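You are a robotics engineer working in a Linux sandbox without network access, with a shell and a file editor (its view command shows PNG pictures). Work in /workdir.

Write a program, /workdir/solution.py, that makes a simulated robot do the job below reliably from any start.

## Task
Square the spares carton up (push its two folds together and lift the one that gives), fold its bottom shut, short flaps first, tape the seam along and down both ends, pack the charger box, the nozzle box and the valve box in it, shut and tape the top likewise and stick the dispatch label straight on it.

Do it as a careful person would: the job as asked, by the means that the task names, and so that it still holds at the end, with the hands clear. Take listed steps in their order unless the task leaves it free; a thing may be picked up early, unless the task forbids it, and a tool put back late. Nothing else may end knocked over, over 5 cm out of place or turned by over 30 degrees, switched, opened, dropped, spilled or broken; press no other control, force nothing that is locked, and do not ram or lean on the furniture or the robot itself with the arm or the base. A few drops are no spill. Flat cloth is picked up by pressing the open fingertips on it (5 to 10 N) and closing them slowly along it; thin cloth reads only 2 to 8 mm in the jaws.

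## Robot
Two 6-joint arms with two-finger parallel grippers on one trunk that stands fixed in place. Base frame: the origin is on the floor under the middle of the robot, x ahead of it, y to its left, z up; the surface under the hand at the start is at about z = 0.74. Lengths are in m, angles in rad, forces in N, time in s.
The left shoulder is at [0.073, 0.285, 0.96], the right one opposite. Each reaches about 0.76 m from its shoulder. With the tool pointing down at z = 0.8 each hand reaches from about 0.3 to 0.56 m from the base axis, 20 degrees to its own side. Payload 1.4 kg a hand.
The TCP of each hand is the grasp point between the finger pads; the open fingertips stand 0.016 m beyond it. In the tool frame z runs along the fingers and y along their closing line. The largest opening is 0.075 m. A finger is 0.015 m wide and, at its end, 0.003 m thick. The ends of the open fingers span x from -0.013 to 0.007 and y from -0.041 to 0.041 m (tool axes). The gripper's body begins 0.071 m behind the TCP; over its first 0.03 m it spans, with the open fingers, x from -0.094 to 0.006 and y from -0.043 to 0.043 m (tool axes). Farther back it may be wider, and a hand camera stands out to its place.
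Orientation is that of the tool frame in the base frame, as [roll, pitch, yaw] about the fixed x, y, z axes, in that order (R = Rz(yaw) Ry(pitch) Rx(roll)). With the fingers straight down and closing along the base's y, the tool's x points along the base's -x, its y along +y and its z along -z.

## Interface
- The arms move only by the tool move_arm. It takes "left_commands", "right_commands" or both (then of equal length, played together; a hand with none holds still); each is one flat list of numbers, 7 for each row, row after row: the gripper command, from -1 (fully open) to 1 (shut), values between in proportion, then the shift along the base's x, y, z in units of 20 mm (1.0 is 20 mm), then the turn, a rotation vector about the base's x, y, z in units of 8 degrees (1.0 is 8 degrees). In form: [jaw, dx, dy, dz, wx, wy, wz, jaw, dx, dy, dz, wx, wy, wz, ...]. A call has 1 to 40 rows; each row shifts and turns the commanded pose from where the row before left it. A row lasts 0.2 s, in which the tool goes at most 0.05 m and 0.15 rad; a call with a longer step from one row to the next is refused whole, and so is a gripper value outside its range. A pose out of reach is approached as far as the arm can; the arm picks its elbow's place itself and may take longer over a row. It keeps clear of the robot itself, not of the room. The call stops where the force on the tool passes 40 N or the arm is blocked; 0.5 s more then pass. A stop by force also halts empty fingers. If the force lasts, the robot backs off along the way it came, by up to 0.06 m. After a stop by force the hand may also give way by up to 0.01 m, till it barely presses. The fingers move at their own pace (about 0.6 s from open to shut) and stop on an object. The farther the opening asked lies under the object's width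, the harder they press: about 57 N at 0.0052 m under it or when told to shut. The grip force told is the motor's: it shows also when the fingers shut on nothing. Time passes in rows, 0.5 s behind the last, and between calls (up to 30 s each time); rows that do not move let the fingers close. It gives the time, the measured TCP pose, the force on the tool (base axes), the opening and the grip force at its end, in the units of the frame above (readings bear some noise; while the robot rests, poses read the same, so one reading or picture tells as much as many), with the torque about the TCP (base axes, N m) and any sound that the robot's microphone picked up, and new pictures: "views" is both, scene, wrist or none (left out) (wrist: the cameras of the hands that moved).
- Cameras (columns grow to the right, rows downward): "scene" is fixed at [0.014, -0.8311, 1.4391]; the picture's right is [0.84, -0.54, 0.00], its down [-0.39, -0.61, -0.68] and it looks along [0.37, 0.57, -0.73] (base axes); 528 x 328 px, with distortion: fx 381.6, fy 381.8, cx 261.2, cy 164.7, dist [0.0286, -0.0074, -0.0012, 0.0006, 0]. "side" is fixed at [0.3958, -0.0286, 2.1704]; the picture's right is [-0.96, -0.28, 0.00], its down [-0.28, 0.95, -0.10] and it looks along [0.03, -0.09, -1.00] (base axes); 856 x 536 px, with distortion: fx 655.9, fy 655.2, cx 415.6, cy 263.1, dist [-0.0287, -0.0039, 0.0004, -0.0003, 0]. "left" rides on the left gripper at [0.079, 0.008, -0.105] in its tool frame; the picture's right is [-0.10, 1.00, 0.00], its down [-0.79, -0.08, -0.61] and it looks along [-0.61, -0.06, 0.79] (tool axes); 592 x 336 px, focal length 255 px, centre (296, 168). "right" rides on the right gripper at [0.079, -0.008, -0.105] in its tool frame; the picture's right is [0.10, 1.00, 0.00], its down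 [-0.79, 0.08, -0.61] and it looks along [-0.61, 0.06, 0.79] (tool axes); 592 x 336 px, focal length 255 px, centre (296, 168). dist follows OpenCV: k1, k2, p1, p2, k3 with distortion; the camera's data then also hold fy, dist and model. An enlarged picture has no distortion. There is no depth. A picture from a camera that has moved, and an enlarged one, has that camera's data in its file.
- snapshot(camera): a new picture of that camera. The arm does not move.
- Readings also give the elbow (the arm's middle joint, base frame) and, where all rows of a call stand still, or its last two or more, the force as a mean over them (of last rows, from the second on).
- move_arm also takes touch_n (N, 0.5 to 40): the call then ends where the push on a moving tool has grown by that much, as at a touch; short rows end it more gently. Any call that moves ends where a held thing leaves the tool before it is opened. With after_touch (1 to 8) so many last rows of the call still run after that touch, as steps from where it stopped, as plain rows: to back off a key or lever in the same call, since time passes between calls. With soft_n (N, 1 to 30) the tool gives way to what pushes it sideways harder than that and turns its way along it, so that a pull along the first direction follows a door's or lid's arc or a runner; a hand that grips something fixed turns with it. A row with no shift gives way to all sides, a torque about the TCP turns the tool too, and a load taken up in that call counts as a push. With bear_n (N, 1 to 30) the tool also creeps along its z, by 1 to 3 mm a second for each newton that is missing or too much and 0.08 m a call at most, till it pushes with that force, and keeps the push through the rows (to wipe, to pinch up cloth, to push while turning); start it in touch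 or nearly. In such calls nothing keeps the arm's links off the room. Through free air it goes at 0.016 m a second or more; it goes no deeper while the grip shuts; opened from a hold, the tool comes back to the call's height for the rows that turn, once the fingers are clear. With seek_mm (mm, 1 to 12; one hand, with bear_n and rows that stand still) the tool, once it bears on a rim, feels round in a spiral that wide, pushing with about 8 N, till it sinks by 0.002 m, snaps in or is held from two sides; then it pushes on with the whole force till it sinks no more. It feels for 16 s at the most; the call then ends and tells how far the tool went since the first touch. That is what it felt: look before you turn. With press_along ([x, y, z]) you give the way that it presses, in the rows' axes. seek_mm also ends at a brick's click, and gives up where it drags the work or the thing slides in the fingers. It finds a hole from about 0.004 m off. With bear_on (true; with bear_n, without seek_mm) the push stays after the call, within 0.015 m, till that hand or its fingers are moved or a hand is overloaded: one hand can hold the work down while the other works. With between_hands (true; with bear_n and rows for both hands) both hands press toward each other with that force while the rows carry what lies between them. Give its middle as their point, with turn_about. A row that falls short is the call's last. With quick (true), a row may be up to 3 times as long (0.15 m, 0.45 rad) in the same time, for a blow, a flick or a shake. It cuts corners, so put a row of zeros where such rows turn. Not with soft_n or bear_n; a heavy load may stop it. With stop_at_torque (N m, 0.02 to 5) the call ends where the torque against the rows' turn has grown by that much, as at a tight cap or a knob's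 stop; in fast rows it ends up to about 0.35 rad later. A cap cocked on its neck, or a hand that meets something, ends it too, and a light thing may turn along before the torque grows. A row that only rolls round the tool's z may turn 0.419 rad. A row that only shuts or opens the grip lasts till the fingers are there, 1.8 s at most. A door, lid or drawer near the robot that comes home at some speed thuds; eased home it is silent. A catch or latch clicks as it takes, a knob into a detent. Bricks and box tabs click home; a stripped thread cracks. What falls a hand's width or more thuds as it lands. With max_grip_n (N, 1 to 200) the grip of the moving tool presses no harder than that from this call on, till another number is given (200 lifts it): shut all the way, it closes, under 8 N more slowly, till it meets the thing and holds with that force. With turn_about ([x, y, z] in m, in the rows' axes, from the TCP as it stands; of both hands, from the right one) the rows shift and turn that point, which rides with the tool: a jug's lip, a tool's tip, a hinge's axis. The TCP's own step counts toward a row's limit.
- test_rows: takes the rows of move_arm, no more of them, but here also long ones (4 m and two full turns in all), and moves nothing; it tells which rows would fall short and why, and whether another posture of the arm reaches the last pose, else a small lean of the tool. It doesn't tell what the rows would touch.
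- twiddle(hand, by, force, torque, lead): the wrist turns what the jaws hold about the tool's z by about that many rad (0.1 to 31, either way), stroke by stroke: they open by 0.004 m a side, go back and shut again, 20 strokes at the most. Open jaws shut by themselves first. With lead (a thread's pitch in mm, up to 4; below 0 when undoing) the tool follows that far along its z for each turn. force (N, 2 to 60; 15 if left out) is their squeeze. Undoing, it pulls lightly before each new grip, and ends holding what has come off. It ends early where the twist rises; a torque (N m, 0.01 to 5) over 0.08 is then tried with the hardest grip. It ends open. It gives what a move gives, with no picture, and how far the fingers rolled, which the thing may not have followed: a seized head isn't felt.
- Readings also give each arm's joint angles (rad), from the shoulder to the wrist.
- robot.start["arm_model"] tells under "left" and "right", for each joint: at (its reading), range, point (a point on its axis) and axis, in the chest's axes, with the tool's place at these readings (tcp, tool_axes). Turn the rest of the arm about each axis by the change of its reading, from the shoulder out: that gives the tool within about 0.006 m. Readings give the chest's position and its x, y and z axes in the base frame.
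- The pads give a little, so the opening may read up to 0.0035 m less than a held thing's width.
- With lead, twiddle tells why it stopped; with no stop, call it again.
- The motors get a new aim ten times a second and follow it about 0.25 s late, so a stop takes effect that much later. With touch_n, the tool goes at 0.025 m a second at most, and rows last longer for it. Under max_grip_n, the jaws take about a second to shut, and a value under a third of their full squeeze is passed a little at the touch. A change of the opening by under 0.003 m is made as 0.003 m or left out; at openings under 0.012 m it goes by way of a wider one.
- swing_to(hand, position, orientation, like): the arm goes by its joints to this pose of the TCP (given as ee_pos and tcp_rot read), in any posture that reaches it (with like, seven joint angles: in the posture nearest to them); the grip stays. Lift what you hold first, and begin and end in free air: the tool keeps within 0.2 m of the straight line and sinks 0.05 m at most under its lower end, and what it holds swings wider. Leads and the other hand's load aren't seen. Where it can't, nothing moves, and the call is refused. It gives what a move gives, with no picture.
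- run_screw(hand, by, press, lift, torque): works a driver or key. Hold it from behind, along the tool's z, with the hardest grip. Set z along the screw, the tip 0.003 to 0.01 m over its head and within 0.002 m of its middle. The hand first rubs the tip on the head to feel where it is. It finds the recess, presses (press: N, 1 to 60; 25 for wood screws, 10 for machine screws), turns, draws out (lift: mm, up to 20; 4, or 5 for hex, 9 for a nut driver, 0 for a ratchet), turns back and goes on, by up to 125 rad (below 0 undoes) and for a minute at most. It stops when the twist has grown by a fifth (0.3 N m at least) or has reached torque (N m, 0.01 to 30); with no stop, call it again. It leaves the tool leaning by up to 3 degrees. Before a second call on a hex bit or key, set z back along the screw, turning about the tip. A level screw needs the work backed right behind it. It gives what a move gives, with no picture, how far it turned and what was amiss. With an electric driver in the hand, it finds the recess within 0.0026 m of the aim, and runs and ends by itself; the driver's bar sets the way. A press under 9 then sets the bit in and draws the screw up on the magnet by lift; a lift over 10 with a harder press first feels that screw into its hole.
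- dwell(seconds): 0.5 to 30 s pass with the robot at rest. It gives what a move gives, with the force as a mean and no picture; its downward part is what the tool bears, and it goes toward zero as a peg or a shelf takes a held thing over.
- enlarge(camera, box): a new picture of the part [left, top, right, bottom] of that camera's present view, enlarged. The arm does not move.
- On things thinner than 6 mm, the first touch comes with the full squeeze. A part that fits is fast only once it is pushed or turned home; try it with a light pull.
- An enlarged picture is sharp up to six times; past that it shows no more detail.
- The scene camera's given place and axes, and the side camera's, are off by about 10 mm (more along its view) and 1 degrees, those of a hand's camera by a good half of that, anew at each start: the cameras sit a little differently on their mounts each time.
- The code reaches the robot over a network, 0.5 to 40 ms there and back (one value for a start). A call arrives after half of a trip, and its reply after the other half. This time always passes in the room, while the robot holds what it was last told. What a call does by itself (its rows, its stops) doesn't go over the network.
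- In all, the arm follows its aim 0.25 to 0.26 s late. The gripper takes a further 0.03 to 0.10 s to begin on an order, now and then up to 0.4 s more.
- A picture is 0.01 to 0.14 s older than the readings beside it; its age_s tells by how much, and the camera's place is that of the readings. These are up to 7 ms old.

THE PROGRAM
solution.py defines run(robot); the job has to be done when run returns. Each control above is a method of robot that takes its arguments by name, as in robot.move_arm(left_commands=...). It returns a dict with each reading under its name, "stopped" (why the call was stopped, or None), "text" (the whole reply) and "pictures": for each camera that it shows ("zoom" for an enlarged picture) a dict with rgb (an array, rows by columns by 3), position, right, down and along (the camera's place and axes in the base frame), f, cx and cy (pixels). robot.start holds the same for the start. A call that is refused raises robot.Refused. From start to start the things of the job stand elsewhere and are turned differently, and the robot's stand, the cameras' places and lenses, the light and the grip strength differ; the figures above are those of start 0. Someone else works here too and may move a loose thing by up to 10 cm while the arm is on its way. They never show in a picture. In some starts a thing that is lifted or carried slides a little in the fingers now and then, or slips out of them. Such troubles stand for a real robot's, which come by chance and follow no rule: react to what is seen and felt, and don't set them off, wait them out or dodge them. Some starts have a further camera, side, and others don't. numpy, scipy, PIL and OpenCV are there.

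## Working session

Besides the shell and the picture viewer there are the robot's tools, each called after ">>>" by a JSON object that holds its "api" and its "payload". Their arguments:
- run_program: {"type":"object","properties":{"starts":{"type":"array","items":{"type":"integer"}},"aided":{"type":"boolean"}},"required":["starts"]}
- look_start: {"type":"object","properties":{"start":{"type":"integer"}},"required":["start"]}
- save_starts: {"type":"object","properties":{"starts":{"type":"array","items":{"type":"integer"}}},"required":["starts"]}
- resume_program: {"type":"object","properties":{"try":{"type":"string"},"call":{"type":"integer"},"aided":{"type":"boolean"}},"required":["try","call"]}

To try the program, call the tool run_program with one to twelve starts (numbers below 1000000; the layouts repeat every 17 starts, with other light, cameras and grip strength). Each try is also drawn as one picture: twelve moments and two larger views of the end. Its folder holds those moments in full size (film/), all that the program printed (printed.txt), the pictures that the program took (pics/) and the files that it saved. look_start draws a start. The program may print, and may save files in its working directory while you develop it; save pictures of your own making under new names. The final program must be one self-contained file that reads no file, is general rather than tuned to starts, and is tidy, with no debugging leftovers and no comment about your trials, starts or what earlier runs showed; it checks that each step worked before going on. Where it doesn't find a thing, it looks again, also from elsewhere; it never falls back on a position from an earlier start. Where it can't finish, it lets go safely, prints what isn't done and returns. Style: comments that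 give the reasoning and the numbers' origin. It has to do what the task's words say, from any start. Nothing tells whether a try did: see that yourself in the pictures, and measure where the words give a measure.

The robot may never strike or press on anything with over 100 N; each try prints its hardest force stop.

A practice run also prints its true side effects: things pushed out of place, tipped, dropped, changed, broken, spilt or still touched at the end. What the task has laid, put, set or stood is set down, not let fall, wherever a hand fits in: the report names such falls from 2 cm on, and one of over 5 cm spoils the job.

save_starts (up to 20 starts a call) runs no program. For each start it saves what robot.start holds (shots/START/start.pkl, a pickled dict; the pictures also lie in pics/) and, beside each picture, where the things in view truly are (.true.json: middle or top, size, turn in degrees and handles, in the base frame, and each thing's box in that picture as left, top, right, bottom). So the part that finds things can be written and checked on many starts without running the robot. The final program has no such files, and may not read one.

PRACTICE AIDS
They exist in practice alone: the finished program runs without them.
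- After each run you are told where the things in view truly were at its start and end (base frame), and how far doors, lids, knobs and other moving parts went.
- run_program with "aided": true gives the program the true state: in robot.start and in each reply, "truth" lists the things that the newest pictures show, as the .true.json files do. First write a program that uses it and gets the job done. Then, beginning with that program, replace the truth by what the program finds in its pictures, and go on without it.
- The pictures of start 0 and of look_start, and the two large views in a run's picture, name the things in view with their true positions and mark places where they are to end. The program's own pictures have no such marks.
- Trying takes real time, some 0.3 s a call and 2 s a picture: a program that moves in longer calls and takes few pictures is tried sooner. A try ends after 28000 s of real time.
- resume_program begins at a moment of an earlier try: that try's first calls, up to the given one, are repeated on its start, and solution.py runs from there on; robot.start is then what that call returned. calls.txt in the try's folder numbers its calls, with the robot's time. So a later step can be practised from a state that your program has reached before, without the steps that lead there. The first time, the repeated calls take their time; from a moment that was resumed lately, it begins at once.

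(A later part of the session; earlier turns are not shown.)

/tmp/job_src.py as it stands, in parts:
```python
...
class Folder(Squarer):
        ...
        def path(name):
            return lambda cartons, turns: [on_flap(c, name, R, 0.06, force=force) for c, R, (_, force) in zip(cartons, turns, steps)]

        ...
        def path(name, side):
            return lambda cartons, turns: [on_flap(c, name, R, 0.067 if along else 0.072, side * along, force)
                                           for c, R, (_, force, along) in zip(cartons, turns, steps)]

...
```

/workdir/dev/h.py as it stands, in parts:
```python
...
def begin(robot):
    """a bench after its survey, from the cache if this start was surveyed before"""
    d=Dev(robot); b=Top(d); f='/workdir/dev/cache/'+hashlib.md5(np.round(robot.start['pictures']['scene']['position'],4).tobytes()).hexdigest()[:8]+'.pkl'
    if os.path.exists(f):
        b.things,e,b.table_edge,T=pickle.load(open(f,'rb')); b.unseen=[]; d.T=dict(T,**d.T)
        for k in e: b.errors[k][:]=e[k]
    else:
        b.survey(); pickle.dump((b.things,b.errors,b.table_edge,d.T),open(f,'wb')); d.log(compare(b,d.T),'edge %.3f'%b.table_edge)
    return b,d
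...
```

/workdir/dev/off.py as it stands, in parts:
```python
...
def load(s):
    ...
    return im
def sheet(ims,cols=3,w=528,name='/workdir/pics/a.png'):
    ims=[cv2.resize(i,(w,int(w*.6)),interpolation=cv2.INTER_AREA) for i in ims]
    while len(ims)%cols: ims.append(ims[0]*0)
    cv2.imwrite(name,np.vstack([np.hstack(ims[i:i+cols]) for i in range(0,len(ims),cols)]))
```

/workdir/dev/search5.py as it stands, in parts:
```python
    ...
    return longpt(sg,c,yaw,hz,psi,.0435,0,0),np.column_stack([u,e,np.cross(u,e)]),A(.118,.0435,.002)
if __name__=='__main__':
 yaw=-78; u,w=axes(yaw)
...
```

```bash
cd /workdir; dev/L . 90 200 | grep -v -E '\] \((0|15|30|65|80|142), |left off|DONE|plan (left|right)'
```

```text
== 049_start12
[9 25s] see_carton carton x 0.441 y -0.303 yaw -33 shear 2 (0.88 416) | sh 2.0 wall(0.374,-0.258,0.742) yaw -33 tilt 0
[17 40s] see_carton carton x 0.415 y -0.254 yaw -64 shear 2 (0.92 378) | sh 2.0 wall(0.382,-0.179,0.742) yaw -64 tilt 0
[25 55s] see_carton carton x 0.377 y -0.270 yaw -82 shear 2 (0.91 380) | sh 2.0 wall(0.370,-0.187,0.742) yaw -82 tilt 0
[34 72s] see_carton carton x 0.388 y -0.295 yaw -81 shear 2 (0.91 404) | sh 2.0 wall(0.380,-0.212,0.742) yaw -82 tilt 0
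[43 89s] see_carton carton x 0.394 y -0.277 yaw -83 shear 2 (0.89 360) | sh 2.0 wall(0.388,-0.194,0.742) yaw -83 tilt 0
[44 89s] plan [ 0.06 25.   10.   10.  ] 1.0 | sh 2.0 wall(0.388,-0.194,0.742) yaw -83 tilt 0 |
[51 103s] glance carton x 0.394 y -0.279 yaw -83 shear 2 (0.64 238) | sh 2.0 wall(0.388,-0.194,0.742) yaw -83 tilt 0
[63 120s] (110, 2) 0.245 | sh 113 b 0,-0,1.0,0 t 1.4,-0,0,- wall(0.393,-0.239,0.746) yaw -81 tilt 2 | l miss[ -1   5 -14] felt[-1 -1  2] r miss[-10   3 -12] felt[-1  2  1]
[77 143s] see_carton carton x 0.387 y -0.243 yaw -82 shear 85 (0.93 413) | sh 85 b 0,-0,1.0,0 t 1.3,-0,-,0 wall(0.389,-0.237,0.742) yaw -82 tilt 0
[78 143s] plan [-0.04 70.   38.  ] 0.377 [ 0.4   -0.2    0.877] | sh 85 b 0,-0,1.0,0 t 1.3,-0,-,0 wall(0.389,-0.237,0.742) yaw -82 tilt 0 |
[83 155s] glance carton x 0.386 y -0.243 yaw -82 shear 85 (0.90 295) | sh 85 b 0,-0,1.0,0 t 1.3,-0,-,0 wall(0.389,-0.237,0.742) yaw -82 tilt 0
[86 159s] grip 0.003 | sh 79 b 0,-0,1,-28 t 1.3,1,-,0 wall(0.385,-0.233,0.749) yaw -85 tilt 6 |
[88 164s] up 0.003 | sh 71 b 0,-0,1,-10 t -1.0,0,-,0 wall(0.360,-0.197,0.879) yaw -62 tilt 75 |
[97 177s] see_carton carton NOT FOUND | sh 79 b 0,-0,1,-7.9 t -0,0,1.8,- wall(0.351,-0.208,0.873) yaw -57 tilt 78
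[103 189s] glance carton NOT FOUND | sh 79 b 0,-0,1,-7.9 t -0,0,1.8,- wall(0.351,-0.208,0.873) yaw -57 tilt 78
[108 202s] creased | sh 16 b 5.9,14,-6.3,-13 t -0,-0,-5.8,- wall(0.352,-0.193,0.876) yaw -30 tilt 90 | l miss[-8 22 12] felt[ -1   1 -12] r miss[ 39 -26  22] felt[  3  -1 -12]
[113 205s] crease_shorts carton NOT FOUND | sh 37 b 1.7,1.4,-1,-11 wall(0.331,-0.212,0.878) yaw -20 tilt 87
[119 211s] glance carton left end 84 right end 84 x 0.366 y -0.120 yaw -20 shear 90 (0.41 125) | sh 43 b 1.3,1.3,-1,-11 wall(0.339,-0.203,0.876) yaw -20 tilt 90
[119 211s] trouble: the carton was moved ['attempt:1537', 'fold_longs:1519', 'together:1476', 'glance:1114']
[131 232s] refresh charger box x 0.324 y 0.028 yaw -150 (0.51 92) | cha -6,5,1(0.51 92)
[131 232s] refresh nozzle box x 0.566 y 0.194 yaw -31 (0.42 26) | noz -6,2,2(0.42 26)
[131 232s] refresh valve box NOT FOUND | val -8,-2,-3(0.46 241)
[139 240s] refresh valve box NOT FOUND | val -8,-2,-3(0.46 241)
[144 248s] refresh gun x 0.539 y -0.663 yaw 19 (0.59 130) | gun 5,3,1(0.59 130)
[150 256s] see_carton carton left end 84 right end 84 near -1 far -12 x 0.416 y -0.167 yaw -19 shear 45 (0.58 312) | sh 44 b 1.3,1.3,-1,-11 wall(0.342,-0.207,0.876) yaw -19 tilt 90
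[150 256s] trouble: the right hand has no room at the carton ['attempt:1537', 'fold_longs:1519', 'together:1473']
[154 265s]    ['right(row 4: joint 4 at its end (1 is at the shoulder); short by 0.004 m and 0.0 rad)']
[162 280s] refresh charger box x 0.324 y 0.028 yaw -150 (0.52 101) | cha -5,4,1(0.52 101)
[162 280s] refresh nozzle box NOT FOUND | noz -6,2,2(0.42 26)
[162 280s] refresh valve box NOT FOUND | val -8,-2,-3(0.46 241)
[170 289s] refresh nozzle box x 0.567 y 0.195 yaw -33 (0.58 76) | noz -4,4,0(0.58 76)
[170 289s] refresh valve box x 0.479 y 0.014 yaw -157 (0.44 90) | val -7,10,0(0.44 90)
[175 296s] refresh gun x 0.538 y -0.664 yaw 19 (0.55 124) | gun 4,3,1(0.55 124)
[181 304s] see_carton carton left end 85 right end 84 near -1 far -12 x 0.416 y -0.167 yaw -20 shear 44 (0.53 302) | sh 44 b 1.3,1.3,-1,-11 wall(0.342,-0.207,0.876) yaw -19 tilt 90
[181 304s] FAILED
[181 304s] cpu 45
== 049_start13
[1 0s] plan [ 0. 25. 10. 10.] 1.0 | sh 2.0 wall(0.416,-0.183,0.742) yaw -78 tilt 0 |
[9 13s] glance carton x 0.428 y -0.268 yaw -78 shear 2 (0.70 279) | sh 2.0 wall(0.416,-0.183,0.742) yaw -78 tilt 0
[21 29s] (110, 2) 0.239 | sh 112 t 1.6,-0,0,0 wall(0.414,-0.177,0.742) yaw -75 tilt 0 | l miss[-1  2 -9] felt[-1  0  1] r miss[-3  8 -6] felt[-1  1 -1]
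[35 52s] see_carton carton x 0.410 y -0.183 yaw -76 shear 86 (0.71 297) | sh 86 t 1.3,-0,-,0 wall(0.414,-0.177,0.742) yaw -76 tilt 0
[36 52s] plan [-0.04 58.   38.  ] 0.687 [ 0.4   -0.2    0.877] | sh 86 t 1.3,-0,-,0 wall(0.414,-0.177,0.742) yaw -76 tilt 0 |
[41 63s] glance carton x 0.410 y -0.183 yaw -76 shear 86 (0.79 238) | sh 86 t 1.3,-0,-,0 wall(0.414,-0.177,0.742) yaw -76 tilt 0
[44 68s] grip 0.003 | sh 83 b 0,-0,0,-29 t 1.4,0,-,0 wall(0.409,-0.176,0.748) yaw -77 tilt 6 |
[46 72s] up 0.003 | sh 72 b 0,-0,0,-12 t -1,0,-,0 wall(0.360,-0.189,0.871) yaw -61 tilt 74 |
[55 85s] see_carton carton left end 0 right end 0 near 0 far -10 x 0.500 y -0.130 yaw -64 shear 82 (0.67 290) | sh 82 b 0,-0,0,-9.0 t -1.3,0,1.0,- wall(0.423,-0.157,0.876) yaw -64 tilt 90
[61 97s] glance carton left end 0 right end 0 near 0 far -10 x 0.500 y -0.130 yaw -64 shear 82 (0.69 299) | sh 82 b 0,-0,0,-9.0 t -1.3,0,1.0,- wall(0.423,-0.157,0.876) yaw -64 tilt 90
[66 109s] creased | sh 24 b 8.0,12,-6.6,-39 t -1.2,-0,-,0 wall(0.410,-0.110,0.876) yaw -36 tilt 90 | l miss[-4 26 15] felt[  0   1 -12] r miss[ 12 -46 -12] felt[ 0  0 -2]
[71 112s] crease_shorts carton NOT FOUND | sh 41 b 1.6,9,-1.3,-20 t -1.2,-,1.5,-1.2 wall(0.425,-0.133,0.872) yaw -22 tilt 76
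[77 118s] glance carton NOT FOUND | sh 46 b 1.4,9,-1.2,-20 t -,-0,1.5,0 wall(0.439,-0.094,0.876) yaw -23 tilt 90
[81 124s] 50 | sh 38 b 1.4,9,0,-12 t -,-0,4.1,0 wall(0.430,-0.134,0.876) yaw -6 tilt 90 | l miss[-29  -1 -47] felt[-1 -1  0] r miss[10 -1 -9] felt[-1  0  0]
[83 127s] 90 | sh 44 b -5.2,9,0,-22 t -1.3,-,1.5,-1.4 wall(0.470,-0.147,0.881) yaw 13 tilt 92 | l miss[ -9   5 -14] felt[ 2 -2 -7] r miss[-18  -7 -33] felt[-2 -1  1]
[86 131s] held | sh 41 b -7.7,9,0,-16 t -1.3,-,1.5,-0 wall(0.465,-0.127,0.890) yaw 20 tilt 98 | l miss[ -6  15 -22] felt[ 0 -2 -9]
[86 131s] cpu 10
== 049_start9
[1 0s] plan [ 0.1 25.  25.  25. ] 1.0 | sh 2.0 wall(0.495,-0.235,0.742) yaw -90 tilt 0 |
[9 15s] glance carton x 0.501 y -0.313 yaw -90 shear 2 (0.71 243) | sh 2.0 wall(0.495,-0.235,0.742) yaw -90 tilt 0
[9 15s] glance nozzle box x 0.479 y 0.011 yaw -66 (0.63 57) | noz -6,5,0(0.63 57)
[21 32s] (110, 2) 0.237 | sh 119 b 0,-0,1,0 wall(0.490,-0.324,0.746) yaw -88 tilt 2 | l miss[ -7   3 -23] felt[-2  1  3] r miss[-11  12 -21] felt[-2  1  1]
[35 59s] see_carton carton x 0.490 y -0.319 yaw -87 shear 88 (0.92 389) | sh 88 b 0,-0,1,0 wall(0.484,-0.321,0.742) yaw -88 tilt 0
[36 59s] plan [-0.04 58.   12.  ] 0.953 [ 0.434 -0.2    0.877] | sh 88 b 0,-0,1,0 wall(0.484,-0.321,0.742) yaw -88 tilt 0 |
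[41 68s] glance carton x 0.489 y -0.319 yaw -87 shear 88 (0.78 251) | sh 88 b 0,-0,1,0 wall(0.484,-0.321,0.742) yaw -88 tilt 0
[44 72s] grip 0.003 | sh 86 b 0,-0,1,-7.0 wall(0.474,-0.322,0.746) yaw -88 tilt 3 |
[46 77s] up 0.003 | sh 88 b 0,-0,1,-1.4 t 0,-,2.9,0 wall(0.366,-0.240,0.878) yaw -61 tilt 88 |
[55 90s] see_carton carton left end 0 right end 0 near -1 far 2 x 0.444 y -0.196 yaw -61 shear 88 (0.66 299) | sh 87 b 0,-0,1,0 t 0,-0,2.3,- wall(0.361,-0.239,0.876) yaw -61 tilt 90
[61 100s] glance carton left end 0 right end 0 near -1 far 2 x 0.444 y -0.196 yaw -60 shear 88 (0.63 248) | sh 87 b 0,-0,1,0 t 0,-0,2.3,- wall(0.361,-0.239,0.876) yaw -61 tilt 90
[66 113s] creased | sh 88 b 151,151,-1.4,-1.4 t 0,-0,-,2.5 wall(0.364,-0.239,0.876) yaw -61 tilt 90 | l miss[ 2 11 -3] felt[-4  5 -5] r miss[18 -6  2] felt[ 1 -6 -4]
[71 116s] crease_shorts carton left end 86 right end 84 near -2 far -0 x 0.445 y -0.195 yaw -61 shear 89 (0.59 257) | sh 88 b 90,90,-1.4,-1.4 t 0,-0,2.7,- wall(0.363,-0.240,0.876) yaw -61 tilt 90
[77 122s] glance carton left end 86 right end 84 near -2 far -0 x 0.445 y -0.196 yaw -61 shear 89 (0.56 227) | sh 88 b 90,90,-1.4,-1.4 t 0,-,2.7,1.3 wall(0.363,-0.240,0.876) yaw -61 tilt 90
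[81 128s] 50 | sh 88 b 90,90,46,36 t 0,-,2.4,1 wall(0.361,-0.242,0.876) yaw -59 tilt 90 | l miss[12  4 -6] felt[-7  0 -3] r miss[ 0 -1 -4] felt[ 3  2 -3]
[83 130s] 90 | sh 89 b 90,90,90,47 t -,-0,10,-4.8 wall(0.351,-0.248,0.875) yaw -59 tilt 90 | l miss[26  3 13] felt[-6  3 -6] r miss[-23  15  -7] felt[ 2 -3 -7]
[84 133s] trouble: a move was stopped: stopped in row 9 (left hand): the arm was blocked (hand on something outside); the command ['attempt:1537', 'fold_longs:1527', 'move:377', 'play:345']
[96 153s] refresh charger box x 0.419 y 0.126 yaw -38 (0.58 134) | cha -2,3,1(0.58 134)
[96 153s] refresh nozzle box x 0.487 y 0.010 yaw -65 (0.53 74) | noz 1,5,1(0.53 74)
[96 153s] refresh valve box x 0.583 y 0.156 yaw -177 (0.43 49) | val 1,7,-2(0.43 49)
[102 160s] refresh gun x 0.545 y -0.670 yaw 11 (0.54 149) | gun 15,6,1(0.54 149)
[108 168s] see_carton carton left end 81 right end 84 near 91 far 90 x 0.431 y -0.171 yaw -44 shear 91 (0.65 382) | sh 91 b 90,90,52,25 t 0,-,4.3,-1 wall(0.367,-0.238,0.876) yaw -45 tilt 90
[109 175s]    ['left (row 12: the arm would meet the other arm; short by 0.009 m and 0.122 rad)']
[109 175s] trouble: the left arm fell short ['together:1475', 'travel:902', 'travel:469', 'play:352']
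[110 176s] trouble: the arms would meet ['attempt:1540', 'back_off:1135', 'move:376']
[112 179s]    ['right(row 5: the arm would meet the other arm; short by 0.013 m and 0.035 rad)']
[120 195s] refresh charger box x 0.420 y 0.127 yaw -38 (0.64 152) | cha -1,4,1(0.64 152)
[120 195s] refresh nozzle box x 0.488 y 0.011 yaw -64 (0.71 101) | noz 1,5,2(0.71 101)
[120 195s] refresh valve box x 0.583 y 0.156 yaw -176 (0.60 66) | val 1,7,-1(0.60 66)
[126 202s] refresh gun x 0.544 y -0.670 yaw 11 (0.51 139) | gun 15,6,1(0.51 139)
[132 210s] see_carton carton left end 82 right end 82 near 90 far 92 x 0.454 y -0.212 yaw -46 shear 87 (0.61 340) | sh 88 b 90,90,52,23 t 0,-,4.7,0 wall(0.384,-0.274,0.876) yaw -47 tilt 90
[132 210s] FAILED
[132 210s] cpu 22
```

```bash
cd /workdir; cat > dev/crop.py <<'E'
"""crop.py run_start cam x y z half n1 n2 ... : crops round a point from the program's pictures (indices among that camera's), into pics/a.png"""
import sys,glob,json,cv2,numpy as np
def crop(f,p,half,size=400):
    j=json.load(open(f[:-4]+'.json')); im=cv2.imread(f); A=np.array([j[k] for k in('right','down','along')]); l=A@(np.array(p)-j['position'])
    u,v=j['cx']+j['f']*l[0]/l[2],j['cy']+j['f']*l[1]/l[2]; h=j['f']*half/l[2]; s=size/2/h
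    o=cv2.warpAffine(im,np.float32([[s,0,size/2-s*u],[0,s,size/2-s*v]]),(size,size),flags=cv2.INTER_CUBIC); cv2.putText(o,f.split('/')[-1][:-4],(4,14),0,.5,(0,255,255),1); return o
def show(ims,cols=4):
    cols=min(cols,len(ims))
    while len(ims)%cols: ims.append(ims[0]*0)
    cv2.imwrite('/workdir/pics/a.png',np.vstack([np.hstack(ims[i:i+cols]) for i in range(0,len(ims),cols)]))
if __name__=='__main__':
    a=sys.argv; show([crop(glob.glob(f'/workdir/runs/{a[1]}/pics/{int(n):03d}_*.png')[0],[float(x) for x in a[2:5]],float(a[5])) for n in a[6:]])
E
ls runs/049_start9/pics | grep png | sed -n '30,62p' | tr '\n' ' '; echo; ls runs/049_start13/pics | grep png | sed -n '30,62p' | tr '\n' ' '; cat runs/049_start9/pics/000_side.json | head -c 400; grep 'plan [lr]' runs/049_start{9,13}/log.txt | cut -c1-150
```

```text
066_zoom.png 067_zoom.png 072_left.png 073_right.png 074_zoom.png 075_zoom.png 081_side.png 084_left.png 085_right.png 086_zoom.png 087_zoom.png 090_left.png 091_right.png 092_zoom.png 093_zoom.png 098_side.png 100_side.png 111_left.png 114_left.png 115_zoom.png 116_zoom.png 118_right.png 120_right.png 121_zoom.png 122_zoom.png 125_left.png 127_right.png 128_zoom.png 129_zoom.png 139_left.png 141_left.png 142_zoom.png 143_zoom.png 
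065_zoom.png 066_zoom.png 071_left.png 072_right.png 073_zoom.png 074_zoom.png 080_side.png 082_left.png 083_right.png 084_zoom.png 085_zoom.png 089_left.png 090_right.png 091_zoom.png 092_zoom.png 097_side.png 099_side.png 103_side.png {"position": [0.2332, -0.5413, 2.0795], "right": [0.7176, -0.6965, 0.0], "down": [-0.6633, -0.6834, -0.3049], "along": [0.2124, 0.2188, -0.9524], "f": 711.8, "cx": 415.6, "cy": 263.1, "fy": 711.1, "dist": [-0.0287, -0.0039, 0.0004, -0.0003, 0], "model": "radial", "age_s": 0.041}runs/049_start9/log.txt:[55 90s] plan left 7/36 7/36 7/36 7/36 7/36 7/36 7/36 7/36 7/27 7/36 7/36 7/36 0.67 |  |
runs/049_start9/log.txt:[55 90s] plan right 115/27 115/27 115/27 115/27 130/27 130/27 130/27 130/27 130/27 130/27 130/27 130/27 0.612 |  |
runs/049_start9/log.txt:[71 116s] plan left 8/58 8/58 8/58 8/58 8/58 8/58 8/58 8/58 8/58 0.492 |  |
runs/049_start9/log.txt:[71 116s] plan right 125/42 125/42 125/42 125/42 125/42 125/42 125/42 125/42 125/42 0.521 |  |
runs/049_start9/log.txt:[108 168s] plan left 8/52 8/52 8/52 8/52 8/52 8/52 8/58 8/58 8/58 1.0 |  |
runs/049_start9/log.txt:[108 168s] plan right 125/58 125/58 125/58 125/58 125/58 125/58 125/49 125/49 125/49 0.84 |  |
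runs/049_start13/log.txt:[55 85s] plan left 7/36 7/36 7/36 7/36 7/36 7/36 7/36 7/36 7/27 7/36 7/36 7/36 0.67 |  |
runs/049_start13/log.txt:[55 85s] plan right 115/27 115/27 115/27 115/27 130/27 130/27 130/27 130/27 130/27 130/27 130/27 130/27 0.523 |  |
runs/049_start13/log.txt:[71 112s] plan left 16/58 16/58 16/58 8/58 8/58 8/58 8/58 8/58 8/58 0.461 |  |
runs/049_start13/log.txt:[71 112s] plan right 125/42 125/42 125/42 125/42 125/42 125/42 125/42 125/42 125/42 0.895 |  |
```

```bash
cd /workdir; python3 - <<'E'
import sys; sys.path.insert(0,'dev')
from crop import *
R='/workdir/runs/049_start'
ims=[crop(R+'9/pics/'+n+'.png',(.445,-.196,.96),.22) for n in('092_zoom','093_zoom','098_side','100_side')]+[crop(R+'13/pics/'+n+'.png',(.5,-.13,.96),.24) for n in('073_zoom','074_zoom','080_side','084_zoom')]
show(ims)
E
```

```text
(no output)
```

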